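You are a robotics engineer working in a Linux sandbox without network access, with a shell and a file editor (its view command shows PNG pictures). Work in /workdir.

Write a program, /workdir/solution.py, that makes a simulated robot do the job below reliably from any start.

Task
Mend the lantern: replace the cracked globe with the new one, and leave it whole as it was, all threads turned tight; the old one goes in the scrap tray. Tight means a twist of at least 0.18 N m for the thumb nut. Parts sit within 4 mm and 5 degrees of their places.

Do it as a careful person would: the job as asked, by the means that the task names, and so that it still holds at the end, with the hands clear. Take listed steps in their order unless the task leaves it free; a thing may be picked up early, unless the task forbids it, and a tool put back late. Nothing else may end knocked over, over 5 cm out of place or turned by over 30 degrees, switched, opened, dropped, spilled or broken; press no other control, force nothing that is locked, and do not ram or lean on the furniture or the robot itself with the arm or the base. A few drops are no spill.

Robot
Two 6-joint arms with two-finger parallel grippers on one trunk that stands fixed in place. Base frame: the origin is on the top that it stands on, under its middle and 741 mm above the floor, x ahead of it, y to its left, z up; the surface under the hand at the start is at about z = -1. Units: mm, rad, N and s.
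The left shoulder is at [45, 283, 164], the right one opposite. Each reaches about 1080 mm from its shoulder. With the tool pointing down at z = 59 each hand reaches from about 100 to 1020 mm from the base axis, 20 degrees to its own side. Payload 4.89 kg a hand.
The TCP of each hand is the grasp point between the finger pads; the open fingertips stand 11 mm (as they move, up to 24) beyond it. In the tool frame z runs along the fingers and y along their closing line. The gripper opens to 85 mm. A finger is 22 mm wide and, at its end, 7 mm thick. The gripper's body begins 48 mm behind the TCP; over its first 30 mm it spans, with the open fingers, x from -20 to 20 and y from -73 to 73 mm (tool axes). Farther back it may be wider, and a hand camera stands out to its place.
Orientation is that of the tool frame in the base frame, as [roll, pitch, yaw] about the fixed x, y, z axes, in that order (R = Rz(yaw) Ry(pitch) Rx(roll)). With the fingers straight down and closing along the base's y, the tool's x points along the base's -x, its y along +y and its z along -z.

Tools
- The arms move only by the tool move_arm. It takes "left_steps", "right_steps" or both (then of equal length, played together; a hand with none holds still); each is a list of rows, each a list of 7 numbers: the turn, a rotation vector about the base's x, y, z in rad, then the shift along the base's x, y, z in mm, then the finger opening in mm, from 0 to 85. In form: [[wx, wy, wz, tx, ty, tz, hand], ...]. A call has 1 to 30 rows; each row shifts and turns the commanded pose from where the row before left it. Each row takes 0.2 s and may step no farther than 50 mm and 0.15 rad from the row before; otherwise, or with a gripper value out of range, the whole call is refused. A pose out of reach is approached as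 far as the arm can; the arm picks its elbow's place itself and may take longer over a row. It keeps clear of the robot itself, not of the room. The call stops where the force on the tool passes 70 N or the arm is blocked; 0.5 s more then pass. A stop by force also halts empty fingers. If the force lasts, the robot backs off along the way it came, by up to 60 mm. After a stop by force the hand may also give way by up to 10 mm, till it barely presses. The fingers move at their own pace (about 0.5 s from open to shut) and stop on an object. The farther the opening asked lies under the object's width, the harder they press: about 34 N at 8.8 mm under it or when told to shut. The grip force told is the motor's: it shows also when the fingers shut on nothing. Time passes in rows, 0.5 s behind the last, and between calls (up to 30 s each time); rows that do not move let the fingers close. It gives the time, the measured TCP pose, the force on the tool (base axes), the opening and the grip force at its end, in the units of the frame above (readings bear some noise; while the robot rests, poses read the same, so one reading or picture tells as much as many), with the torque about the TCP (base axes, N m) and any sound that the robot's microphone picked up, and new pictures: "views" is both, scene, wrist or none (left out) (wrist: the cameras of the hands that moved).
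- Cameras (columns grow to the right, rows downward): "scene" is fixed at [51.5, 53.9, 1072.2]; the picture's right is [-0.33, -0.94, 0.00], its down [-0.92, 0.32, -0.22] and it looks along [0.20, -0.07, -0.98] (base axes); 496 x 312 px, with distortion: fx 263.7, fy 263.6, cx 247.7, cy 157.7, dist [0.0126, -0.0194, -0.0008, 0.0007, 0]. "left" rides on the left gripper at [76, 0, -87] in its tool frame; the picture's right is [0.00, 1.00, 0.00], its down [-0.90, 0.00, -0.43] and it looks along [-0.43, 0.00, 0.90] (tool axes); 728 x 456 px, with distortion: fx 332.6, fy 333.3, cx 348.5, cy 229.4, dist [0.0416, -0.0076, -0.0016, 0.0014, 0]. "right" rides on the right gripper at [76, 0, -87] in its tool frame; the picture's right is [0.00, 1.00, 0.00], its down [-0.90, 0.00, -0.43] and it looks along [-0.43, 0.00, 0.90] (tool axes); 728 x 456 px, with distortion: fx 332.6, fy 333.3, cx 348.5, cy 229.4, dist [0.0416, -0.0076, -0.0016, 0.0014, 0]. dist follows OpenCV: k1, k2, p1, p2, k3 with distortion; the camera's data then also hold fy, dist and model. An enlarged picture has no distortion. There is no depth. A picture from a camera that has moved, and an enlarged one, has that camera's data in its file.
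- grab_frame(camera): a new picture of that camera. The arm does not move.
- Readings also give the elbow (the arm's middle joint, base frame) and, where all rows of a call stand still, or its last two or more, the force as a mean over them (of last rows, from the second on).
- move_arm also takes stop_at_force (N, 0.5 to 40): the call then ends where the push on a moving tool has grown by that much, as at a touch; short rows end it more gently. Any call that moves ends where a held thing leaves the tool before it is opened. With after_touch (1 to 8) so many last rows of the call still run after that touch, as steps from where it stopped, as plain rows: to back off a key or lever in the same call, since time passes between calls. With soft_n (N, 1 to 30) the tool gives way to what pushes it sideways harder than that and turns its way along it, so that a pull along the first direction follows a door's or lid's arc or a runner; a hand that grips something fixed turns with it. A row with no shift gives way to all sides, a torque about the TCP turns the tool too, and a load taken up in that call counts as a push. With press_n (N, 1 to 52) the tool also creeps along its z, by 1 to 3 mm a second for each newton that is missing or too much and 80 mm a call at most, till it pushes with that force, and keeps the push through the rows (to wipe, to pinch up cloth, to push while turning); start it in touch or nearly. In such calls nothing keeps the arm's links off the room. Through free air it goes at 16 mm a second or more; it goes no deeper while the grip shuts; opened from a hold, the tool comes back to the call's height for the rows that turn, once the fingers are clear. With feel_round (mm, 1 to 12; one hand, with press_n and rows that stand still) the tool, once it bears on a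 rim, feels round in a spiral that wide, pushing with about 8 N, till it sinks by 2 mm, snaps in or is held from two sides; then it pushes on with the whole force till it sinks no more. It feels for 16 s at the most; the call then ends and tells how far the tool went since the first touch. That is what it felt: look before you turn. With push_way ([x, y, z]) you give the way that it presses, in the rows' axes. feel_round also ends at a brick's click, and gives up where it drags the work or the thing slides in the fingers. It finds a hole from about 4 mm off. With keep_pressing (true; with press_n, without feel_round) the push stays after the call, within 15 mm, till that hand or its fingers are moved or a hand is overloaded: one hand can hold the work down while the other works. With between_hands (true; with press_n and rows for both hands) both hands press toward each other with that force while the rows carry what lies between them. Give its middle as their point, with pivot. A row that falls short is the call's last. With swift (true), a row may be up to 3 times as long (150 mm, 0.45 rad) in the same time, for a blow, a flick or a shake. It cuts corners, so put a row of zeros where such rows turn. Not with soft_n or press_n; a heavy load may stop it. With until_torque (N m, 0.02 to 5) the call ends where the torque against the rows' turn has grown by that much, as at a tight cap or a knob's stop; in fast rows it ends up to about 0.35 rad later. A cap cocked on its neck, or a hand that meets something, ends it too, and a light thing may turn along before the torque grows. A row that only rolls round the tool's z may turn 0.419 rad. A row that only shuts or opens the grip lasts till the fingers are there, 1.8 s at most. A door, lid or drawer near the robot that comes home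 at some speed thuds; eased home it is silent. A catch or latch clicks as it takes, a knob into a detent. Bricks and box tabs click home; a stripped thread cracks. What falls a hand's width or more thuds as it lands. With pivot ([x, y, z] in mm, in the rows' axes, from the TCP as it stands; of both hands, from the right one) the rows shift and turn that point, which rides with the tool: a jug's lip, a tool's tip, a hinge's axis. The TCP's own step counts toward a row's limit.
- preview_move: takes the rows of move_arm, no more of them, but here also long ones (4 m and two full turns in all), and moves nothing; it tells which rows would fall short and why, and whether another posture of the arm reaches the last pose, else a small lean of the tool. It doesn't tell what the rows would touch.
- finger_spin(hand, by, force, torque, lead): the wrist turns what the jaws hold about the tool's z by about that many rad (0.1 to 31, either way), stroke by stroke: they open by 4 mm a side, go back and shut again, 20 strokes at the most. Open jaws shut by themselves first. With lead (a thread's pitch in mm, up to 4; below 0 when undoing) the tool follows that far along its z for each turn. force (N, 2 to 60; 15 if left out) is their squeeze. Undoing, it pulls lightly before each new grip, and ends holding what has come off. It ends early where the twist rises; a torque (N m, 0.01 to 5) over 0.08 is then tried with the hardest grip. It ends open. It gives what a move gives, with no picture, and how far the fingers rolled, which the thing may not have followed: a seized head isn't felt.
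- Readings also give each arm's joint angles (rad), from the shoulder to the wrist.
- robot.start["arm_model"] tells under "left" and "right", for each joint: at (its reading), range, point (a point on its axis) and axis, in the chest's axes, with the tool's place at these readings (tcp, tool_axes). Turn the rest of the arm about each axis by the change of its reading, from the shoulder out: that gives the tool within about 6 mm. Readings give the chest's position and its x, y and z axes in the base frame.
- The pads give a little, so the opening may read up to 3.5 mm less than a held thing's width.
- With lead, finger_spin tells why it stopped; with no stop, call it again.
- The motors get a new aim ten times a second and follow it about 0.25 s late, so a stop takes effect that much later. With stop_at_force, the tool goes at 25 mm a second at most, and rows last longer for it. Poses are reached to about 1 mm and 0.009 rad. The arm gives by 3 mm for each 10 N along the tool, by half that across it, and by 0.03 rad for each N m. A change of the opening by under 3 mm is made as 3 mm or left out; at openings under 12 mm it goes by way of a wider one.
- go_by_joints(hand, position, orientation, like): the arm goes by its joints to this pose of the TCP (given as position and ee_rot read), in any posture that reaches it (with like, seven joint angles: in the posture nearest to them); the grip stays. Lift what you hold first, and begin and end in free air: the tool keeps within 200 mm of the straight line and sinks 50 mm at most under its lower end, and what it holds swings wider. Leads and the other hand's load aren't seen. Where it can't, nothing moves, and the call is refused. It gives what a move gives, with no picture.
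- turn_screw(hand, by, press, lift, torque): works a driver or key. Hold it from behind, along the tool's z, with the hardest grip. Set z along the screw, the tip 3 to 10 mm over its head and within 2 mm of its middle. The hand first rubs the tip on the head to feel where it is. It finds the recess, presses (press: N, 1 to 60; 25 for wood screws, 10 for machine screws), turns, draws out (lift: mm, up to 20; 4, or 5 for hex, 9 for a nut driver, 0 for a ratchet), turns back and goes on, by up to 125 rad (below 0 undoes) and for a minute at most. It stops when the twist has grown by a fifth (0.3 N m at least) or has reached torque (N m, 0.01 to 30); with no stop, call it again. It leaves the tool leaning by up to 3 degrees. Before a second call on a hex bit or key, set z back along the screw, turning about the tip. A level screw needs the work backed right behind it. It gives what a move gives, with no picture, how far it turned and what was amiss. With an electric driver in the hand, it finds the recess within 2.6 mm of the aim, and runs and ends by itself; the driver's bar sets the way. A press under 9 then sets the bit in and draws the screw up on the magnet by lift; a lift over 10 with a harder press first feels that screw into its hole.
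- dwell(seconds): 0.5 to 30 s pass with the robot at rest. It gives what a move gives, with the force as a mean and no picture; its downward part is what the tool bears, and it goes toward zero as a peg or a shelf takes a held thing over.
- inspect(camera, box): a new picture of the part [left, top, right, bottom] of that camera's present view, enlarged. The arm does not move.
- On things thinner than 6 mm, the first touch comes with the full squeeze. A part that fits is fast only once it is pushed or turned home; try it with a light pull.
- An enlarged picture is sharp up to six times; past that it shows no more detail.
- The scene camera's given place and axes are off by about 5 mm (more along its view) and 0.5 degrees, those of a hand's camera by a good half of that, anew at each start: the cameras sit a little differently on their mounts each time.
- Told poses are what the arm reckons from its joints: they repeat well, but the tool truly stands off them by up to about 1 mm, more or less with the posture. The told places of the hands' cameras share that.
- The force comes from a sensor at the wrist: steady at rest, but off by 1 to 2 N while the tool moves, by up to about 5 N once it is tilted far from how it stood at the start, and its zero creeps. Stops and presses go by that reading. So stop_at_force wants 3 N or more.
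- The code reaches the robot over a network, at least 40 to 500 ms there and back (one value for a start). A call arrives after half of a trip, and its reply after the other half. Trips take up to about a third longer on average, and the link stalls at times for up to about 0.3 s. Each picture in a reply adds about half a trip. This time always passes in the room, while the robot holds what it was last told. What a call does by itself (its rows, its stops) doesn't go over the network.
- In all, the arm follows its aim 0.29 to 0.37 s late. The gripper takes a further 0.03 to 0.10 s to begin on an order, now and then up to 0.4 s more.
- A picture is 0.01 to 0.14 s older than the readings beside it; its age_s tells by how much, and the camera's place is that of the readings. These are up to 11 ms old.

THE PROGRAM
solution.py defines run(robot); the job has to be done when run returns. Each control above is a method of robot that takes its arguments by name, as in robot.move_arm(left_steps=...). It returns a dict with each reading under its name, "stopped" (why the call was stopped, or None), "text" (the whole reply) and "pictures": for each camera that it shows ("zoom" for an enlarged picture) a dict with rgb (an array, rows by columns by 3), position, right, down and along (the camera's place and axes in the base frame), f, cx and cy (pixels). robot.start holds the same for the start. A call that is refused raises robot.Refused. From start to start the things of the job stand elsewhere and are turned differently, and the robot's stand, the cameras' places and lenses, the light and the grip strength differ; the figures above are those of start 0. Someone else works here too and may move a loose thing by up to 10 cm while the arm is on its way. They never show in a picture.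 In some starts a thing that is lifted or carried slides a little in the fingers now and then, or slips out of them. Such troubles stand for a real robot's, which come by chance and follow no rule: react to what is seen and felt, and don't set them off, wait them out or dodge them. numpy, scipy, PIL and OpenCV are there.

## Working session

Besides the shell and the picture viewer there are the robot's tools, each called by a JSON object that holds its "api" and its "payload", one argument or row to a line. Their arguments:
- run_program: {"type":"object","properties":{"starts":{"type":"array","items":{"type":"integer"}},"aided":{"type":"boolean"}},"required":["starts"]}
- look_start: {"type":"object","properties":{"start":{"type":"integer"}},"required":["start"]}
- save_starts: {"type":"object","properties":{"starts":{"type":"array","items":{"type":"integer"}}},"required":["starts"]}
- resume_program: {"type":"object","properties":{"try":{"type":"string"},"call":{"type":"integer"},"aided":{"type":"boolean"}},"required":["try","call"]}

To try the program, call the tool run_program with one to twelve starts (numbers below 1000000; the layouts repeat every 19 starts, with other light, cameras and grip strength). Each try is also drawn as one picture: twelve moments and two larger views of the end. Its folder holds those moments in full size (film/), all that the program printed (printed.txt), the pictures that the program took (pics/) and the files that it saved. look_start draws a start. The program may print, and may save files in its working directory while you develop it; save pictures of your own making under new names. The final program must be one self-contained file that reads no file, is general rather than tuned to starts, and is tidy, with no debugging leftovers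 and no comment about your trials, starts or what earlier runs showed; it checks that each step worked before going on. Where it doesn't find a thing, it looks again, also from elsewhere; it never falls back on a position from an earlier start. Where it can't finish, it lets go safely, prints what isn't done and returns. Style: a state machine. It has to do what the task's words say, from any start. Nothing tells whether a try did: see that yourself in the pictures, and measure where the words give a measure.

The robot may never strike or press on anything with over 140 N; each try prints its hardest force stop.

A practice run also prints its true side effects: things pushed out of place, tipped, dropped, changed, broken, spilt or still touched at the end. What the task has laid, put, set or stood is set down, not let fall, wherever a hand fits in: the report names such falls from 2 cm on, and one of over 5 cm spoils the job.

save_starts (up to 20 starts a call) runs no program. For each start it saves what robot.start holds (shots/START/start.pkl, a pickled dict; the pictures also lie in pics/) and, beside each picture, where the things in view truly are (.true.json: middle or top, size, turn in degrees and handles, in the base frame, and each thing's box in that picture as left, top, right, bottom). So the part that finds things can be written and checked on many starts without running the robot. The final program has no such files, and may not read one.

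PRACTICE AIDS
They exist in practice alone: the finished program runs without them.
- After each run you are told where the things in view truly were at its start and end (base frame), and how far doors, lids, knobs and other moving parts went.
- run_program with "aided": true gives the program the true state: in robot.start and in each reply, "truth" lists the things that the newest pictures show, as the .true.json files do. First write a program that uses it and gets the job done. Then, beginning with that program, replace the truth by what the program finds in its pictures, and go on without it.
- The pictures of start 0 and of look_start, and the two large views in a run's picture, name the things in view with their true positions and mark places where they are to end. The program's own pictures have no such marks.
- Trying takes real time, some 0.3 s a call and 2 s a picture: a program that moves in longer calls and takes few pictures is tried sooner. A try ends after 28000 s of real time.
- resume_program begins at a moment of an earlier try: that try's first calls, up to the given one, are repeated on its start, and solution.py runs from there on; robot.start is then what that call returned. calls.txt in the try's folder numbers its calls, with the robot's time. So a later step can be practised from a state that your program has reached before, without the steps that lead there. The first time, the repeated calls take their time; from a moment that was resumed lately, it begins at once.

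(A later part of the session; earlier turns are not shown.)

View /workdir/view/a.png

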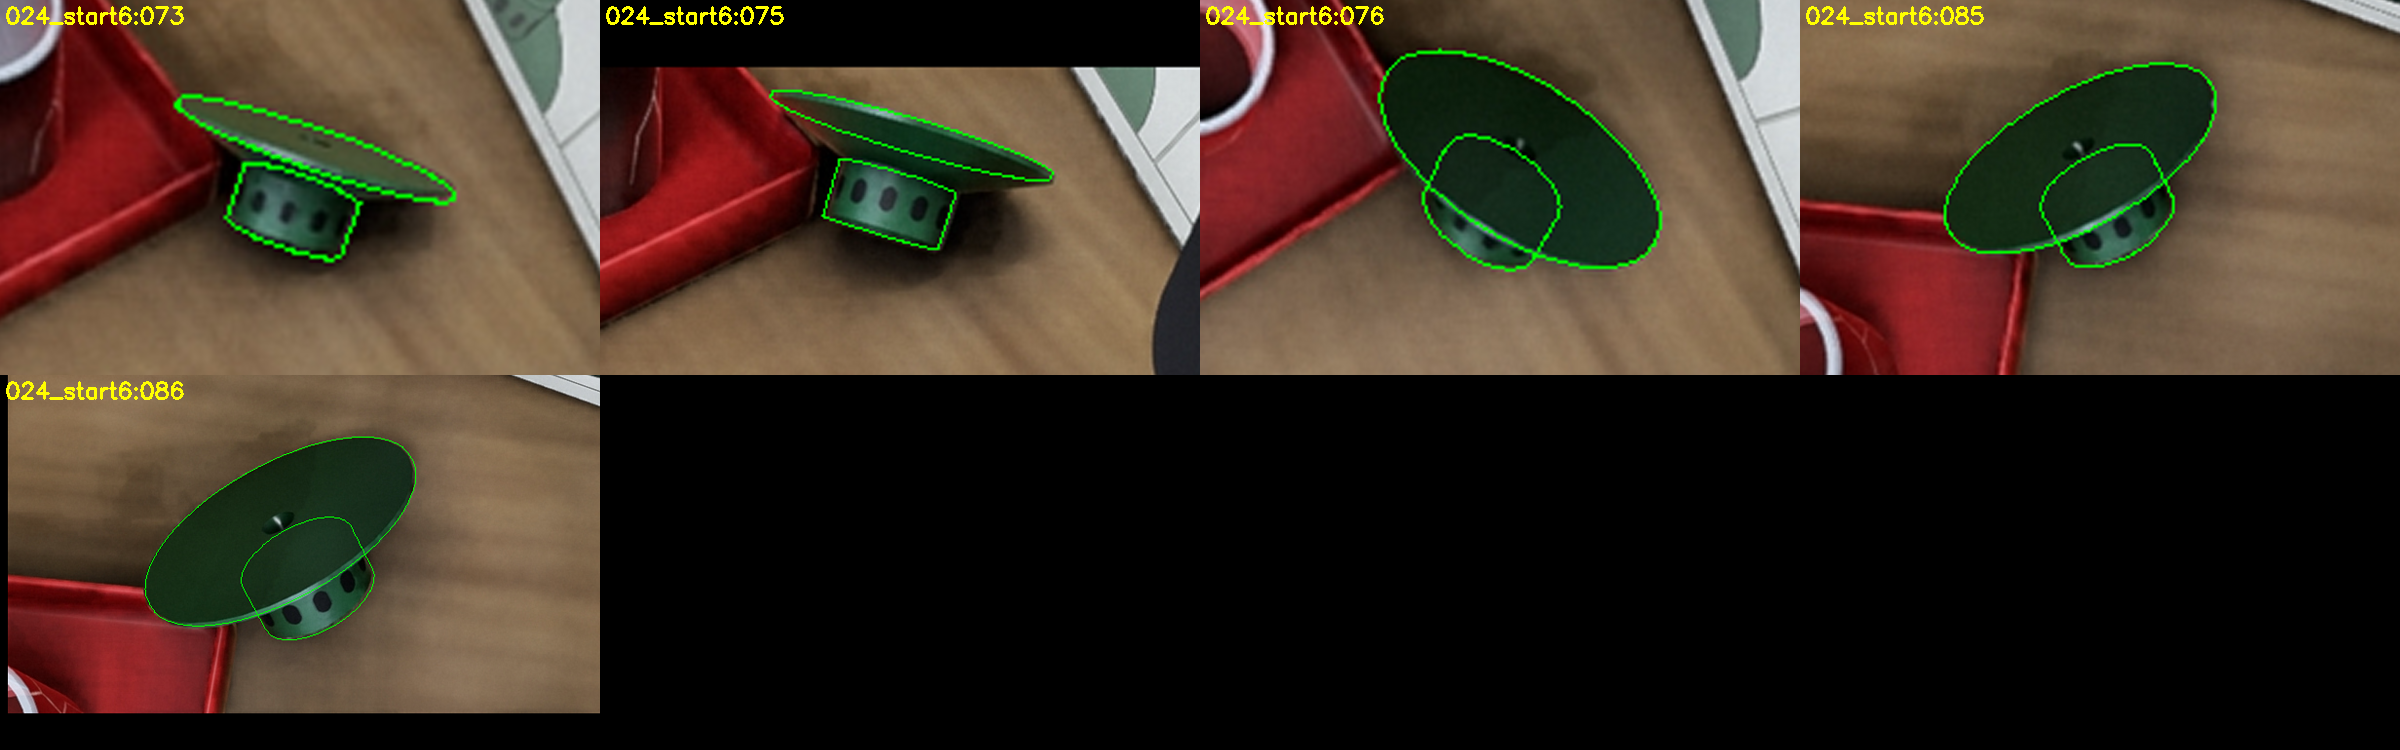

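```bash
cd /workdir && cat build.sh && cat dev/drop.py && cat dev/harness.py && wc main.py && ls
```

```text
#!/bin/bash
# build.sh [cheat 0/1] [extra file]
cd /workdir; { cat main.py; echo "CHEAT = ${1:-0}"; cat dev/harness.py; [ -n "$2" ] && cat "$2"; } > solution.py; python3 -c "import solution"
# let parts fall on purpose, to exercise the recovery
_R = [None]; _PLAN = {}
def _hook(spy, name, k):
    j = _JOB[0]
    if _R[0] is None:
        _R[0] = rng = np.random.default_rng(int(spy.start["pictures"]["left"]["rgb"].sum()) + SEED)
        for p in DROP_PARTS: _PLAN[p] = (rng.choice(DROP_STATES), rng.choice(DROP_TILTS) * rng.choice([-1, 1]))
    if name != "move_arm" or not (j and j.arm and j.arm.load): return
    plan = _PLAN.get(j.arm.load.name)
    if not plan or j.arm.point[2] < 200 or j.arm.load in j.bench.stack: return
    state, tilt = plan
    over = apart(j.arm.point, j.bench.lantern)
    if not (state == "away" and over > 130 and j.now in ("carry", "set_down") or state == "over" and over < 70 and j.now in ("carry", "fit")): return
    if state == "over" and _R[0].random() < 0.65: return
    del _PLAN[j.arm.load.name]
    tilt = tilt if state == "away" else tilt / 4
    axis = j.arm.axes[:, 1]; key = j.arm.side + "_steps"; n = 8
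    rows = [[*(axis * tilt / n), 0, 0, 0, 0]] * n + [[0] * 6 + [85]] * 2 + [[*(-axis * tilt / n), 0, 0, 0, 85]] * n + [[0] * 7]
    spy._r.move_arm(**{key: [list(map(float, r)) for r in rows]}); spy.n += 1
    k[key] = [[0.0] * 7]
    _log("  INJECT", j.arm.load.name, state, tilt, j.arm.point); print("inject", j.arm.load.name, state, tilt)


# ======================= DEV HARNESS (not part of the final program)
import pickle as _pk, sys as _sys, time as _time
_T = {}; _Y0 = {}; _LOG = []; _N = [0]; _JOB = [None]; _LAST = {}
_NAME = {"thumb nut": "thumb nut", "hood": "lantern hood", "cracked globe": "cracked globe", "new globe": "new globe"}
def _log(*a):
    with open("log.txt", "a") as f: print(*a, file=f)
np.set_printoptions(precision=1, suppress=True, linewidth=200)
class _Spy:
    def __init__(s, robot):
        s._r = robot; s.start = robot.start; s.Refused = robot.Refused; s.n = 0; s.clock = 0; s._note(robot.start)
    def _note(s, r):
        t = r.get("truth")
        if t:
            if isinstance(t, dict): t = t.get("things", t)
            for x in t: _T[x["name"]] = x; _Y0.setdefault(x["name"], x["yaw"])
            j = _JOB[0]; held = j and j.arm and j.arm.load and _NAME[j.arm.load.name]
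            for n, x in _T.items():
                c = np.array(x.get("centre", x.get("top")))
                if n != held and n in _LAST and np.abs(c - _LAST[n]).max() > 2.5: _log("   MOVED", n, _LAST[n], c, x.get("tilt"))
                _LAST[n] = c
    def __getattr__(s, name):
        def call(**k):
            _hook(s, name, k)
            r = getattr(s._r, name)(**k); s.n += 1; s._note(r); s.clock = r.get("clock", s.clock)
            if name == "move_arm":
                h = "left" if "left_steps" in k else "right"
                _log("    #%d %.0fs" % (s.n, s.clock), h[0], len(k[h + "_steps"]), {a: b for a, b in k.items() if "steps" not in a} or "", r[h + "_position"], "j%.2f" % r[h + "_joint angles"][-1],
                     "F", r[h + "_ft_force"], "T", r[h + "_torque"][2], "g", r[h + "_finger_gap"], r[h + "_grip_force"], (r["stopped"] or "")[28:70], r.get("heard", ""))
            elif name == "preview_move" and "short" in r["text"]: _log("    preview:", r["text"][:130])
            return r
        return call
def _hook(spy, name, k): pass
_vinit = View.__init__
def _vi(self, picture, tcp, tool, gap, mount):
    _vinit(self, picture, tcp, tool, gap, mount); _N[0] += 1; self.id = _N[0]
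    p = dict(picture); p["rgb"] = cv2.imencode(".jpg", p["rgb"], [cv2.IMWRITE_JPEG_QUALITY, 98, cv2.IMWRITE_JPEG_SAMPLING_FACTOR, cv2.IMWRITE_JPEG_SAMPLING_FACTOR_444])[1]
    j = _JOB[0]
    self.rec = dict(args=(p, tcp, tool, gap, mount), truth=dict(_T), state=j.now, part=j.part and j.part.name, level=j.bench.level, stack=[q.name for q in j.bench.stack], calls=[],
                    load=j.arm and j.arm.load and (j.arm.load.name, j.arm.load_place))
    _pk.dump(self.rec, open("v%03d.pkl" % self.id, "wb"))
View.__init__ = _vi
def _true(shape, guess):
    j = _JOB[0]
    ps = [q for q in (NUT, HOOD, OLD_GLOBE, NEW_GLOBE) if q.shape == shape and _NAME[q.name] in _T]
    p = min(ps, key=lambda q: apart(_T[_NAME[q.name]]["centre"], guess)) if ps else None
    x = _T.get(_NAME[p.name] if p else "hire lantern")
    if not x: return None, "?"
    return np.array(x["centre"]) - (p.height if p else 203) / 2 * UP, (p.name if p else "rod" if shape == ROD_TIP else "lantern")
_locate, _bm, _fit = locate, best_match, fit
_S = {}
def best_match(*a, **k):
    r = _bm(*a, **k); _S["score"] = max(_S.get("score", 0), r[1]); return r
def fit(*a, **k):
    r = _fit(*a, **k); _S["fit"] = r; return r
def locate(view, shape, guess, reach, *a, **k):
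    _S.clear(); r = _locate(view, shape, guess, reach, *a, **k); t, name = _true(shape, guess)
    view.rec["calls"].append((name, guess, reach, a, k, t)); _pk.dump(view.rec, open("v%03d.pkl" % view.id, "wb"))
    _log("  LOC v%03d %s %s score %.2f support %.2f" % (view.id, _JOB[0].now, name, _S["score"], _S["fit"][1]), "NONE" if r is None else "", _S["fit"][0], "err", None if t is None else _S["fit"][0] - t)
    if CHEAT and t is not None and apart(t, guess) < reach and abs(t[2] - guess[2]) < 15 and (r is None or np.abs(r - t).max() > 2.5):
        print("CHEAT v%03d" % view.id, _JOB[0].now, name, "none" if r is None else r - t); return t
    return r
_fl, _fy = find_loose, find_lying
def find_lying(view, part, centre, reach):
    r = _fy(view, part, centre, reach); x = _T.get(_NAME[part.name])
    _log("  TOPPLED v%03d %s reach %d score %.2f yaw %.0f" % (view.id, part.name, reach, r[0], np.degrees(r[2])), "err", x and (r[1] - x["centre"])[:2], "tilt", x and (x.get("tilt"), x["yaw"]))
    return r
def find_loose(view, part, *a):
    r = _fl(view, part, *a); x = _T.get(_NAME[part.name])
    if r and x and (abs(np.degrees(r[1]) - x.get("tilt", 0)) > 15 or apart(r[0], x["centre"]) > 6): _log("  WRONG v%03d" % view.id, part.name, r, (x["centre"], x.get("tilt"), x["yaw"]))
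    return r
_sm = solve_mount
def solve_mount(*a):
    r = _sm(*a); _log("  MOUNT", r[0] * [1, 1, 1, 1e3, 1e3, 1e3], r[1], "misfit %.2f" % r[2]); return r
def _wrap_state(name):
    f = getattr(Job, name)
    def g(self):
        self.now = name; _log("STATE", name, self.part and self.part.name, self.goal and self.goal.name, self.arm and self.arm.side, "#%d %.0fs" % (self.robot.n, self.robot.clock))
        if name == "search" and _T: x = _T.get(_NAME[self.part.name]); _log("  LOST", x and (x["name"], x["centre"], x.get("tilt")))
        try: return f(self)
        except Exception as e: _log("  EXC", repr(e)); raise
    setattr(Job, name, g)
for _s in State:
    if hasattr(Job, _s.name.lower()): _wrap_state(_s.name.lower())
def _after(job): pass
_fa = Arm.follow_aim
def _fa2(self, rows, reset):
    p = self.aim[0] + sum(r[3:] for r in rows)
    if not reset: open("aim.txt", "a").write("%d %.2f %.2f %.2f\n" % (bool(self.load), *(self.point - p)))
    _fa(self, rows, reset)
Arm.follow_aim = _fa2
def run(robot):
    spy = _Spy(robot); job = _JOB[0] = Job(spy); job.now = "init"; job.run(); _after(job)
    if _T: _log("YAW0", _Y0)
    if _T: _log("END", [(n, x.get("centre"), x.get("tilt"), x["yaw"]) for n, x in _T.items()])
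 1422  8309 68374 main.py
build.sh
crop.py
dev
dv.py
e1.py
e2.py
e3.py
e4.py
e5.py
e6.py
e7.py
e8.py
e9.py
ed.py
ex.sh
g1.py
lib0.py
main.py
main_v1.py
main_v2.py
old_aided.py
ov.py
ovl.py
pics
pk.py
runs
shots
sm.sh
solution.py
st1.py
start0
t2.py
t3.py
t4.py
t5.py
t6.py
t7.py
t8.py
t9.py
tile.py
view
vis.py
```

```bash
cd /workdir && sed -n 1,620p main.py
```

```text
"""Mend the lantern: swap its cracked globe for the new one.

A state machine unscrews the thumb nut, sets nut and hood aside, stands the
cracked globe in the scrap tray, builds the lantern up again round the new globe
and turns the nut tight. One arm works at a time while the other rests aloft.
Things are found with the hand cameras. Units are mm, rad and N; the place of a
round thing is the middle of its foot.
"""
from collections import Counter, namedtuple
from enum import Enum, auto
from itertools import product

import cv2
import numpy as np
from scipy.ndimage import distance_transform_edt, gaussian_filter, maximum_filter
from scipy.optimize import least_squares
from scipy.spatial.transform import Rotation

# ---------------------------------------------------------------- the things

# rings: level circular edges (radii, height); patches: (colour, inner radius, outer radius, height).
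Shape = namedtuple("Shape", "rings patches")
# A coloured rectangle whose length rises at `slope`, with its middle at `height`.
Panel = namedtuple("Panel", "colour width length slope height")
# width: across the jaws; opening: of the jaws round it; grip: the TCP over its foot; seat: its foot over the table
# when it is on the lantern; lying: its lean when it lies on its side; barrels: its cylinders (radius, from, to).
Part = namedtuple("Part", "name colour radius height width opening grip seat lying barrels shape")

QUARTER = np.pi / 2
NUT = Part("thumb nut", "brass", 14, 16, 28, 44, 26.5, 189, QUARTER, ((14, -3, 8), (6.5, -8, -3)),
           Shape((((14.05, 3.25), 16),), (("warm", 6, 13, 16),)))
HOOD = Part("hood", "green", 50, 34, 42, 62, 40, 155, 2.31, ((50, -17, -16), (21, -3, 16)),
            Shape((((50,), 1), ((19,), 34)), (("green", 25, 48, 5),)))
OLD_GLOBE = Part("cracked globe", "soot", 28.5, 75, 57, 85, 78.5, 80, QUARTER, ((28.5, -37.5, 37.5),),
                 Shape((((28, 25.3), 75), ((28.3,), 0)), (("glass", 25, 29, 75),)))
NEW_GLOBE = OLD_GLOBE._replace(name="new globe", colour="glass")
GLOBES = {OLD_GLOBE, NEW_GLOBE}
NECK_ON_TOP = Shape((((6.5,), 16), ((6.5,), 11)), ())
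BRIM_ON_TOP = Shape((((49.8, 5.8), 34),), (("green", 10, 48, 34),))
BURNER = Shape((((55.9,), 36), ((35.1, 31.8), 87.5)), (("green", 42, 54, 40),))
ROD_TIP = Shape((((2.1,), 203), ((3.0,), 201.5)), ())
TRAY = Panel("red", 150, 120, 0, 22)
LEAFLET = Panel("white", 420, 298, 1.08, 133)

TRAY_FLOOR = 4
LANTERN_TOP = 205
PITCH = 1.0
THREAD = 6.0            # how much higher the nut stands once it is off its thread
TIGHT = 0.18            # N m

# ---------------------------------------------------------------- the robot

UP = np.array([0.0, 0.0, 1.0])
WORK_MIDDLE = np.array([300.0, 0.0, 0.0])
TRAVEL = 300            # height of the empty hand over the table, clear of everything
LOOKOUT = 420           # its height to search from
ROLL = 2.8              # usable roll of the wrist, to either side
STAND_OFF = 60          # the hand stands this far beyond a place to look past what it holds
UPPER_ARM, FOREARM, KNUCKLE = 425, 392, 100
ROBOT_POSTS = [(0, 0, 18, 300), (0, 0, 50, 100), (50, 0, 30, 100), (60, 420, 78, 100), (60, -420, 78, 100)]

# How a part is gripped: the hand's tilt, the part's lean toward the hand's yaw, or a lying part by its two ends.
Stance = namedtuple("Stance", "tilt lean by_ends", defaults=(0.0, 0.0, False))


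class Setback(Exception):
    """A step went wrong, but the job can go on after a new look."""


class Slipped(Setback):
    """The held part has left the fingers."""


class Failure(Exception):
    """The job cannot be finished."""


def wrap(angle):
    return (angle + np.pi) % (2 * np.pi) - np.pi


def ramp(value, low, high):
    return np.clip((value - low) / (high - low), 0, 1)


def apart(a, b):
    """The level distance between points."""
    return np.linalg.norm(np.asarray(a)[..., :2] - np.asarray(b)[..., :2], axis=-1)


def unit(vector):
    return vector / np.linalg.norm(vector, axis=-1, keepdims=True)


def ahead(yaw):
    return np.array([np.cos(yaw), np.sin(yaw), 0.0])


def pointing(yaw, tilt=0.0):
    """The tool pointing down, its camera looking toward `yaw` and its fingers raised that way by `tilt`."""
    return Rotation.from_euler("yz", [np.pi - tilt, yaw])


def leaning(yaw, lean):
    """The upright, leant by that angle toward `yaw`."""
    return np.cos(lean) * UP + np.sin(lean) * ahead(yaw)


def to_middle(part, lean):
    """From the place of a part that rests at that lean up to its middle."""
    return max(radius * np.sin(lean) - end * np.cos(lean) for radius, *ends in part.barrels for end in ends) * UP


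def tip_reach(gap):
    """How far the fingertips stand beyond the TCP."""
    return np.interp(gap, [28, 42, 57, 70, 85], [24, 22.4, 19.8, 16.5, 11])


def grid(centre, half, step):
    """The points of a level square grid, rows along x and columns along y."""
    i, j = np.mgrid[-half:half + 1, -half:half + 1] * step
    return np.stack([i, j, 0 * i], axis=-1) + centre


# ---------------------------------------------------------------- seeing

class View:
    """An undistorted picture of a hand camera, with the fingers and their load masked out."""

    def __init__(self, picture, tcp, tool, gap, mount):
        self.rgb = picture["rgb"].astype(np.float32)
        self.tool = tool
        self.lens = np.array([[picture["f"], 0, picture["cx"]], [0, picture["f"], picture["cy"]], [0, 0, 1]])
        self.told_origin = np.array(picture["position"])
        self.told_axes = np.array([picture[axis] for axis in ("right", "down", "along")])
        self.remount(mount)
        self.valid = np.ones(self.rgb.shape[:2], np.float32)
        y, z = gap / 2, tip_reach(gap)
        pad = [(y - 0.5, z), (y + 8, z), (y + 8, z - 40), (y - 0.5, z - 40)]
        link = [(y + 12, z - 20), (y + 32, z - 52), (y + 32, -60), (12, -60), (y + 4, z - 38)]
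        for outline in (pad, link):
            for side in (-1, 1):
                self.hide(tcp + np.array([(x, side * b, c) for x in (-12, 12) for b, c in outline]) @ tool.T)

    def remount(self, mount):
        """Correct the camera's told place by a shift and a turn in the tool's axes."""
        self.origin = self.told_origin + self.tool @ mount[:3]
        self.matrix = self.lens @ self.told_axes @ Rotation.from_rotvec(-self.tool @ mount[3:]).as_matrix()

    def hide(self, corners):
        cv2.fillConvexPoly(self.valid, cv2.convexHull(self.project(corners).astype(np.int32)), 0)

    def hide_round(self, place, outline):
        """Mask out a round thing, given as circles (radius, height) over its place."""
        round_about = np.array([ahead(angle) for angle in np.arange(0, 6.2, 0.3)])
        self.hide(np.vstack([place + radius * round_about + height * UP for radius, height in outline]))

    def project(self, points):
        scaled = (points - self.origin) @ self.matrix.T
        return scaled[..., :2] / np.maximum(scaled[..., 2:], 1)

    def at(self, image, points):
        """The values of an image of this view's size where the points show, 0 outside."""
        col, row = np.clip(self.project(points) + 1.5, 0, np.add(image.shape[::-1], 1)).astype(int).T
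        return np.pad(image, 1)[row, col]

    def on_plane(self, pixel, z):
        ray = np.linalg.solve(self.matrix, [*pixel, 1])
        return self.origin + ray * (z - self.origin[2]) / ray[2]

    def plan(self, centre, half, step):
        """The colours and their validity at the points of grid(centre, half, step)."""
        corner = centre - [half * step, half * step, 0] - self.origin
        warp = self.matrix @ np.column_stack([(0, step, 0), (step, 0, 0), corner])
        pixels = step * self.lens[0, 0] / np.linalg.norm(centre - self.origin)
        rgb = cv2.GaussianBlur(self.rgb, (0, 0), 0.4 * pixels) if pixels > 1 else self.rgb
        flags = cv2.INTER_LINEAR | cv2.WARP_INVERSE_MAP
        return [cv2.warpPerspective(image, warp, (2 * half + 1,) * 2, flags=flags) for image in (rgb, self.valid)]


def colour(rgb, name):
    """How far each pixel is of that colour, from 0 to 1."""
    r, g, b = np.moveaxis(np.log(rgb + 8), -1, 0)
    if name == "green":
        return ramp(g - r, 0.05, 0.25) * ramp(g - b, -0.1, 0.05)
    if name == "warm":
        return ramp(r - g, -0.12, -0.04)
    if name == "brass":
        return np.maximum(ramp(g - b, 0.45, 0.55), ramp(g, 5.3, 5.4)) * ramp(r - g, -0.12, -0.04)
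    if name == "red":
        return ramp(r - 2 * g + b, 0.25, 0.45) * ramp(r - g, 0.2, 0.4)
    if name == "white":
        return ramp(np.abs(r - b), 0.3, 0.15) * ramp(g, 4.7, 5.0)
    if name == "soot":
        return np.maximum(ramp(r, 4.7, 4.3), ramp(np.abs(r - b), 0.3, 0.15))
    if name == "glass":
        return ramp(np.abs(r - b), 0.42, 0.25) * ramp(g, 4.3, 4.7)
    return ramp(r - b, 0.2, 0.3) * ramp(np.abs(r - 2 * g + b), 0.35, 0.25)      # wood


def edges(rgb, valid):
    """Thin edges as complex numbers: their clearness up to 1, at twice the angle of their normal."""
    gx, gy = np.gradient(cv2.GaussianBlur(np.log(rgb + 25), (0, 0), 0.9), axis=(0, 1))
    field = ((gx + 1j * gy) ** 2).mean(axis=2)
    power, normal = np.abs(field), np.angle(field) / 2
    rows, cols = np.indices(power.shape, np.float32)
    crest = cv2.erode(valid, np.ones((3, 3))) > 0.9
    for way in (-1, 1):
        crest &= power >= cv2.remap(power, cols + way * np.sin(normal), rows + way * np.cos(normal), cv2.INTER_LINEAR)
    return crest * field / (power + 0.012 ** 2)


def match(view, shape, centre, half, step):
    """How well the shape fits, from 0 to 1, at each point of grid(centre, half, step)."""
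    def layer(radius, height):
        rim = int(radius / step) + 4
        i, j = np.mgrid[-rim:rim + 1, -rim:rim + 1]
        return *view.plan(centre + height * UP, half + rim, step), (i + 1j * j) * step

    def gather(image, kernel):
        rim = len(kernel) // 2
        return cv2.filter2D(image.astype(np.float32), -1, kernel.astype(np.float32))[rim:-rim, rim:-rim]

    scores = []
    for radii, height in shape.rings:
        rgb, valid, spoke = layer(max(radii), height)
        field = edges(rgb, valid)
        for radius in radii:
            ring = np.exp(-0.6 * ((np.abs(spoke) - radius) / step) ** 2 + 2j * np.angle(spoke))
            scores.append((gather(field.real, ring.real) + gather(field.imag, ring.imag)) * step / (2 * np.pi * radius))
    score = np.mean(scores, axis=0)
    for name, inner, outer, height in shape.patches:
        rgb, valid, spoke = layer(outer, height)
        band = (np.abs(spoke) >= inner) & (np.abs(spoke) <= outer)
        share = gather(colour(rgb, name) * valid, band) / (gather(valid, band) + 1)
        score *= 0.3 + 0.7 * ramp(share, 0.05, 0.5)
    return score


def best_match(views, shape, centre, reach, step, shun=()):
    """The likeliest place within reach of centre and outside the circles to shun, and its score."""
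    half = int(reach / step)
    maps = [match(view, shape, centre, half, step) for view in views]
    score = maps[0] if len(maps) == 1 else np.mean([maximum_filter(one, 5) for one in maps], axis=0)
    places = grid(centre, half, step)
    for middle, radius in shun:
        score[apart(places, middle) < radius] = 0
    best = np.unravel_index(score.argmax(), score.shape)
    return places[best], float(score[best])


def fit(view, rings, guess, slack):
    """Refine a place, its height free by about `slack`; also the share of the rings that edges bear out."""
    step, rays, owner, circles = 0.25, [], [], []
    for radii, height in rings:
        middle, half = guess + height * UP, int((max(radii) + 3) / step)
        field = edges(*view.plan(middle, half, step))
        i, j = np.nonzero(np.abs(field) > 0.3)
        spoke = (i - half + 1j * (j - half)) * step
        radial = np.cos(np.angle(field[i, j]) - 2 * np.angle(spoke)) > 0.5
        for radius in radii:
            near = spoke[radial & (np.abs(np.abs(spoke) - radius) < 2.5)]
            rays += list(np.c_[near.real, near.imag, 0 * near.real] + middle - view.origin)
            owner += [len(circles)] * len(near)
            circles.append((radius, height))
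    if len(rays) < 20:
        return guess, 0.0
    rays, owner = np.array(rays), np.array(owner)
    radii, heights = np.array(circles)[owner].T

    def spokes(place):
        hits = view.origin + rays * ((place[2] + heights - view.origin[2]) / rays[:, 2])[:, None] - place
        return hits[:, 0] + 1j * hits[:, 1]

    def misses(place):
        return np.abs(spokes(place)) - radii

    shift = np.zeros(3)
    for width in (1.0, 0.7, 0.5, 0.4, 0.4):
        weight = np.exp(-0.25 * (misses(guess + shift) / width) ** 2) / np.sqrt(radii)
        shift = least_squares(lambda s: np.r_[weight * misses(guess + s), 0.5 * s[2] / slack], shift, method="lm").x
    place = guess + shift
    close = np.abs(misses(place)) < 0.6
    sectors = np.angle(spokes(place), deg=True) // 10
    return place, len(set(zip(owner[close], sectors[close]))) / (36 * len(circles))


def locate(view, shape, guess, reach, rises=(0,), slack=0.3, step=1.0, least=0.25):
    """The exact place of the shape near the guess, at one of these heights over it, or None."""
    tries = [best_match([view], shape, guess + rise * UP, reach, step) for rise in rises]
    place, score = max(tries, key=lambda found: found[1])
    place, support = fit(view, shape.rings, place, slack)
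    return place if score > least and support > 0.4 else None


def outline(barrel, middles, axis, eye):
    """The two ends and the two sides of a cylinder's outline as seen from the eye, for each of the middles."""
    radius, first, last = barrel
    across = radius * unit(np.cross(axis, eye - middles))[:, None]
    arc = np.linspace(0, np.pi, 5 + int(radius / 2))[:, None]
    side = np.linspace(first, last, 1 + int(2 * (last - first) ** 0.5))[:, None] * axis
    for way, along in ((-1, first), (1, last)):
        end = middles[:, None] + along * axis
        bulge = np.cross(axis, across) * np.sign(way * (eye - end) @ axis)[..., None]
        yield end + np.cos(arc) * across + np.sin(arc) * bulge
        yield middles[:, None] + way * across + side


def outline_match(view, rgb, part, middles, yaws, tolerance):
    """How well the outlines of the lying part fit, from 0 to about 1, for each yaw at each of the middles."""
    scale = min(1.5 * np.linalg.norm(middles.mean(axis=0) - view.origin) / view.lens[0, 0] / tolerance, 1)
    field = edges(*(cv2.resize(image, None, None, scale, scale, cv2.INTER_AREA) for image in (rgb, view.valid)))
    field = np.pad(3.5 * gaussian_filter(field, 1.5), 1)

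    def along(line):
        pixels = (view.project(line) + 0.5) * scale
        col, row = np.clip((pixels[:, 1:] + pixels[:, :-1]) / 2 + 1, 0, np.subtract(field.shape[::-1], 1)).astype(int).T
        run, fall = np.diff(pixels, axis=1).T
        return (field[row, col] * np.exp(2j * np.arctan2(fall, run))).real

    def lines(yaw):
        axis = leaning(yaw, part.lying)
        return [line for barrel in part.barrels for line in outline(barrel, middles, axis, view.origin)]
< truncated lines 324-329 >
...s side within reach of centre: the score, place and yaw of its top."""
    tint = colour(view.rgb, part.colour)
    # Of nut and hood only the silhouette counts, which shows about three quarters of their barrels' outlines.
    rgb, showing = (view.rgb, 1) if part in GLOBES else (np.dstack([100 + 100 * tint] * 3), 0.75)
    middle, yaw, span, step, swing = centre + to_middle(part, part.lying), 0.0, reach, min(part.radius / 7, 4), np.pi
    for count in (37, 11, 11):
        middles = grid(middle, int(span / step), step).reshape(-1, 3)
        middles = middles[view.at(maximum_filter(tint, 9) * view.valid, middles) > 0.5]
        if not len(middles):
            return 0.0, centre, 0.0
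        yaws = yaw + np.linspace(-swing, swing, count)
        scores = outline_match(view, rgb, part, middles, yaws, max(step / 2, 0.2 + 0.015 * part.width))
        i, j = np.unravel_index(scores.argmax(), scores.shape)
        middle, yaw, span, step, swing = middles[j], yaws[i], 1.5 * step, step / 2.5, 2.5 * swing / count
    return scores.max() / showing, middle - to_middle(part, part.lying), yaw


def find_loose(view, part, guess, reach):
    """The place, lean and yaw of a loose part near the guess, or None."""
    place = locate(view, part.shape, guess, reach, least=0.5 if part is NUT else 0.44)
    if part is NUT and place is not None:
        flipped, score = best_match([view], NECK_ON_TOP, place, 2, 0.5)
        return (flipped, np.pi, 0.0) if score > 0.22 else (place, 0.0, 0.0)
    if place is not None:
        return place, 0.0, 0.0
    flipped = locate(view, BRIM_ON_TOP, guess, reach, least=0.5) if part is HOOD else None
    if flipped is not None:
        return flipped, np.pi, 0.0
    score, place, yaw = find_lying(view, part, guess, reach)
    return (place, part.lying, yaw) if score > 0.52 else None


def is_sooty(view, place):
    """Whether the globe that stands there is the old one, whose wall is much darker than its rim."""
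    toward = np.arctan2(*(view.origin - place)[1::-1])
    arc = np.array([ahead(toward + turn) for turn in np.linspace(-0.7, 0.7, 15)])
    pixels = view.project(place + np.array([28.5 * arc + 38 * UP, 26.7 * arc + 75 * UP]))
    wall, rim = np.median(cv2.remap(view.rgb[..., 2], pixels.astype(np.float32), None, cv2.INTER_LINEAR), axis=1)
    return wall < 0.33 * rim


def find_panel(views, panel, centre, reach):
    """The place and the yaw of the panel within reach of centre, or None."""
    u, v = (axis.ravel() for axis in np.meshgrid(np.linspace(-1, 1, 7), np.linspace(-1, 1, 7)))
    rim = np.maximum(np.abs(u), np.abs(v)) == 1
    weight = np.r_[np.full(len(u), 1 / len(u)), np.full(rim.sum(), -1 / rim.sum())]
    masks = [cv2.GaussianBlur((colour(view.rgb, panel.colour) - 0.4) * view.valid, (0, 0), 2) for view in views]
    x, y, yaw = centre[0], centre[1], 0.0
    for span, step, swing, notch, margin in ((reach, 16, QUARTER, 0.1, 10), (20, 2, 0.16, 0.02, 4)):
        along, across = (np.r_[w * (size / 2 - margin), w[rim] * (size / 2 + margin)]
                         for w, size in ((u, panel.length), (v, panel.width)))
        flat, z = along * np.cos(panel.slope) + 1j * across, centre[2] + panel.height + along * np.sin(panel.slope)
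        shifts = np.arange(-span, span + 1, step)
        places = (x + shifts[:, None] + 1j * (y + shifts)).ravel()
        found = []
        for turn in yaw + np.arange(-swing, swing, notch):
            level = places[:, None] + flat * np.exp(1j * turn)
            points = np.stack(np.broadcast_arrays(level.real, level.imag, z), axis=-1)
            scores = np.mean([weight @ view.at(mask, points) for view, mask in zip(views, masks)], axis=0)
            best = scores.argmax()
            found.append((scores[best], places[best].real, places[best].imag, turn))
        score, x, y, yaw = max(found)
    return (np.array([x, y, centre[2]]), yaw) if score > 0.2 else None


def solve_mount(views, lantern):
    """A camera's error on its mount, from views all round the whole lantern; its place; the misfit."""
    shape = lantern_shape([OLD_GLOBE, HOOD, NUT])
    guesses = [best_match([view], shape, lantern, 16, 1.0)[0] for view in views]
    spread = np.array([3, 3, 3, 0.005, 0.005, 0.005])
    unknown = np.zeros(8)

    def misses(values):
        for view in views:
            view.remount(values[:6] * spread)
        return np.ravel([(view.on_plane(pixel, z) - lantern)[:2] - values[6:] for view, pixel, z in sightings])

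    for _ in range(3):
        sightings = [(view, view.project(fit(view, [ring], guess, 10)[0] + ring[1] * UP), lantern[2] + ring[1])
                     for view, guess in zip(views, guesses) for ring in shape.rings]
        unknown = least_squares(lambda values: np.r_[misses(values) / 0.15, values[:6]], unknown, loss="soft_l1").x
        misfit = np.percentile(np.abs(misses(unknown)), 90)
        guesses = [lantern + [*unknown[6:], 0]] * len(views)
    return unknown[:6] * spread, guesses[0], misfit


def lantern_shape(stack):
    """What shows of the lantern from above with these parts on it."""
    def seated(features, part):
        return tuple((*feature[:-1], feature[-1] + part.seat) for feature in features)

    if HOOD not in stack:
        return BURNER
    rings = seated(HOOD.shape.rings, HOOD)
    if NUT in stack:
        rings = rings[:1] + seated(NUT.shape.rings, NUT)
    return Shape(rings, seated(HOOD.shape.patches, HOOD))


# ---------------------------------------------------------------- moving

class Arm:
    """One arm with its gripper and camera. A pose is a point, a yaw and a tilt, as in pointing()."""

    def __init__(self, robot, side):
        self.robot, self.side, self.reply = robot, side, robot.start
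        model = robot.start["arm_model"][side]
        self.base = np.add(robot.start["chest position"], model["point"][0])
        self.sidestep = np.subtract(model["tcp"], model["point"][0]) @ model["axis"][1]
        self.rest_point = np.array([215, np.copysign(310, self.base[1]), 660])
        self.aim = self.point, self.facing      # the commanded pose, as far as it is known
        self.opening = 85.0
        self.load = None            # the part between the fingers
        self.width = None           # the gap at which they hold it
        self.hold = None            # its foot, from the TCP in the tool's axes
        self.turned = Counter()     # how far it has turned each part about the upright
        self.mount = np.zeros(6)
        self.calibrated = False
        self.eye = robot.start["pictures"][side]
        self.eye_point = (self.eye["position"] - self.point) @ self.axes
        self.eye_axes = np.array([self.eye[axis] for axis in ("right", "down", "along")]) @ self.axes

    def read(self, name):
        return np.array(self.reply[f"{self.side}_{name}"], float)

    @property
    def point(self):
        return self.read("position")

    @property
    def facing(self):
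        return Rotation.from_euler("xyz", self.read("ee_rot"))

    @property
    def axes(self):
        return self.facing.as_matrix()

    @property
    def yaw(self):
        heading = self.heading(self.point)
        return heading + wrap(np.arctan2(-self.axes[0, 1], self.axes[1, 1]) - heading)

    @property
    def tilt(self):
        return np.arctan2(-self.axes[2, 0], -self.axes[2, 2])

    @property
    def load_place(self):
        return self.point + self.axes @ self.hold

    def heading(self, point):
        """The tool's yaw at that point with the wrist in the middle of its roll."""
        x, y = (point - self.base)[:2]
        return np.arctan2(y, x) - np.arcsin(np.clip(self.sidestep / np.hypot(x, y), -1, 1))

    def rows(self, poses, stride, sweep=0.13):
        """Steps on straight lines from the present pose through these."""
        rows, last, facing = [], np.r_[self.aim[0], self.yaw, self.tilt], self.aim[1]
        for pose in map(np.hstack, poses):
            change = pose - last
            count = 1 + int(max(np.linalg.norm(change[:3]) / stride, np.linalg.norm(change[3:]) / sweep))
            for between in np.linspace(last, pose, count + 1)[1:]:
                turn = pointing(*between[3:]) * facing.inv()
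                rows.append(np.r_[turn.as_rotvec(), change[:3] / count])
                facing = turn * facing
            last = pose
        return rows

    def steps(self, rows):
        return {f"{self.side}_steps": [[*map(float, row), float(self.opening)] for row in rows]}

    def reaches(self, *poses):
        reply = self.robot.preview_move(**self.steps(self.rows(poses, stride=120, sweep=0.7)))
        return f"{self.side} hand would fall short" not in reply

    def play(self, rows, **guards):
        """Run the rows; true if something stopped them."""
        for first in range(0, len(rows), 30):
            batch, yaw = rows[first:first + 30], self.yaw
            self.reply = self.robot.move_arm(**self.steps(batch), **guards)
            self.follow_aim(batch, reset=self.reply["stopped"] or "press_n" in guards)
            self.turned[self.load] += self.yaw - yaw
            if self.load and self.read("finger_gap") < self.width - 6:
                lost, self.load, self.opening = self.load, None, 85
                raise Slipped(f"the {lost.name} slipped out of the fingers")
            if self.reply["stopped"]:
                return True
        return False

    def follow_aim(self, rows, reset):
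        """The rows move the commanded pose; readings scatter round it, so they correct it only by degrees."""
        point, facing = self.aim
        for row in rows:
            point, facing = point + row[3:], Rotation.from_rotvec(row[:3]) * facing
        shift, turn = self.point - point, (self.facing * facing.inv()).as_rotvec()
        lost = reset or np.linalg.norm(shift) > 5 or np.linalg.norm(turn) > 0.05
        trust = 1.0 if lost else 0.0 if self.load else 0.3
        self.aim = point + trust * shift, Rotation.from_rotvec(trust * turn) * facing

    def go(self, point, yaw=None, tilt=0.0):
        """Move through free air."""
        yaw = self.yaw if yaw is None else yaw
        for _ in range(2):
            if self.play(self.rows([(point, yaw, tilt)], stride=30 if self.load else 45) + [np.zeros(6)]):
                raise Setback(f"the {self.side} arm was stopped on its way")
            if np.linalg.norm(self.point - point) < 5 and (pointing(yaw, tilt).inv() * self.facing).magnitude() < 0.05:
                return
        raise Setback(f"the {self.side} arm fell short of its aim")

    def rise_to(self, z):
        rise = z - self.point[2]
        if rise > 5 and self.shift(rise, count=int(rise / 30) + 1):
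            raise Setback(f"the {self.side} arm was stopped on its way up")

    def feel_down(self, z, force=4):
        """Sink to that height, the last stretch slowly; true if the hand met something first."""
        depth = max(self.point[2] - z, 0.1)
        rows = []
        for stretch, stride in ((max(depth - 30, 0), 25), (min(depth, 30), 2)):
            count = int(np.ceil(stretch / stride))
            rows += [np.r_[0, 0, 0, 0, 0, -stretch / count] for _ in range(count)]
        return self.play(rows, stop_at_force=force)

    def shift(self, rise, count=1, **guards):
        return self.play([np.r_[0, 0, 0, 0, 0, rise / count]] * count, **guards)

    def roll(self, angle, sweep=0.4, rise=0.0, **guards):
        count = int(np.ceil(abs(angle) / sweep)) or 1
        return self.play([np.r_[0, 0, angle, 0, 0, rise] / count] * count, **guards)

    def open(self, opening):
        self.opening, self.load = opening, None
        self.play([np.zeros(6)])

    def take(self, part, place, width):
        """Shut the fingers on the part that rests there; true if they hold it."""
        self.open(0)
        if abs(self.read("finger_gap") - width) > 4.5:
            self.open(part.opening)
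            return False
        self.load, self.width, self.hold = part, width, (place - self.point) @ self.axes * [1, 0, 1]
        return True

    def look(self, centre=None, radius=None):
        """A picture of the ball round centre, or of all that the camera sees."""
        size = np.array(self.eye["rgb"].shape[1::-1])
        middle, half = size / 2, size / 2
        if centre is not None:
            x, y, z = self.eye_axes @ ((centre - self.point) @ self.axes - self.eye_point)
            half = half * np.clip(self.eye["f"] * radius / z / half[1], 1 / 6, 1)
            middle = np.clip(self.eye["f"] * np.array([x, y]) / z + [self.eye["cx"], self.eye["cy"]], half, size - half)
        box = [int(edge) for edge in (*(middle - half), *(middle + half))]
        picture = self.robot.inspect(camera=self.side, box=box)["pictures"]["zoom"]
        return View(picture, self.point, self.axes, self.read("finger_gap"), self.mount)

    def look_past_load(self, centre, radius):
        view = self.look(centre, radius)
        if self.load:
            view.hide_round(self.load_place, [(self.load.radius + 1, 0), (self.load.width / 2 + 1, self.load.height)])
        return view

    def look_between_fingers(self, part, place):
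        return self.look(place + 0.7 * part.height * UP, part.radius + 18)

    def check_hold(self):
        """See where the load sits in the fingers now, in case it has slid."""
        view = self.look_between_fingers(self.load, self.load_place)
        place = locate(view, self.load.shape, self.load_place, 7, range(-12, 7, 2), slack=5)
        if place is not None:
            self.hold = (place - self.point) @ self.axes

    def balls(self, point, yaw, tilt, opening):
        """Balls (x, y, z, radius) that enclose the hand, its camera, the wrist and the forearm in that pose."""
        y, z = opening / 2, tip_reach(opening)
        finger = [(-6, y + 4, z - 5, 6), (6, y + 4, z - 5, 6), (0, y + 8, z - 25, 13), (0, y + 14, -30, 20)]
        body = [(0, 0, -80, 42), (0, 0, -135, 45), (76, 0, -100, 34), (0, 0, -190, 45), (0, 0, -242, 55)]
        local = np.array(finger + [(a, -b, c, r) for a, b, c, r in finger] + body)
        facing = pointing(yaw, tilt)
        hand = point + facing.apply(local[:, :3])
        sideways = ahead(self.heading(hand[-1]) + QUARTER)
        knuckle = hand[-1] + KNUCKLE * unit(np.cross(sideways, facing.apply(UP)))
        wrist = knuckle - self.sidestep * sideways
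        span = np.linalg.norm(self.base - wrist)
        bend = np.arccos(np.clip((span ** 2 + FOREARM ** 2 - UPPER_ARM ** 2) / (2 * span * FOREARM), -1, 1))
        to_elbow = Rotation.from_rotvec(bend * sideways).apply(unit(self.base - wrist))
        arm = np.vstack([np.linspace(knuckle, wrist, 3), np.linspace(wrist, wrist + FOREARM * to_elbow, 8)])
        return np.vstack([np.c_[hand, local[:, 3]], np.c_[arm, np.full(len(arm), 60)]])


def righting(lean):
    """The stance from which the hand turns a toppled part up, by a quarter turn at most."""
    return Stance(-0.6 * min(lean, QUARTER), lean)
```

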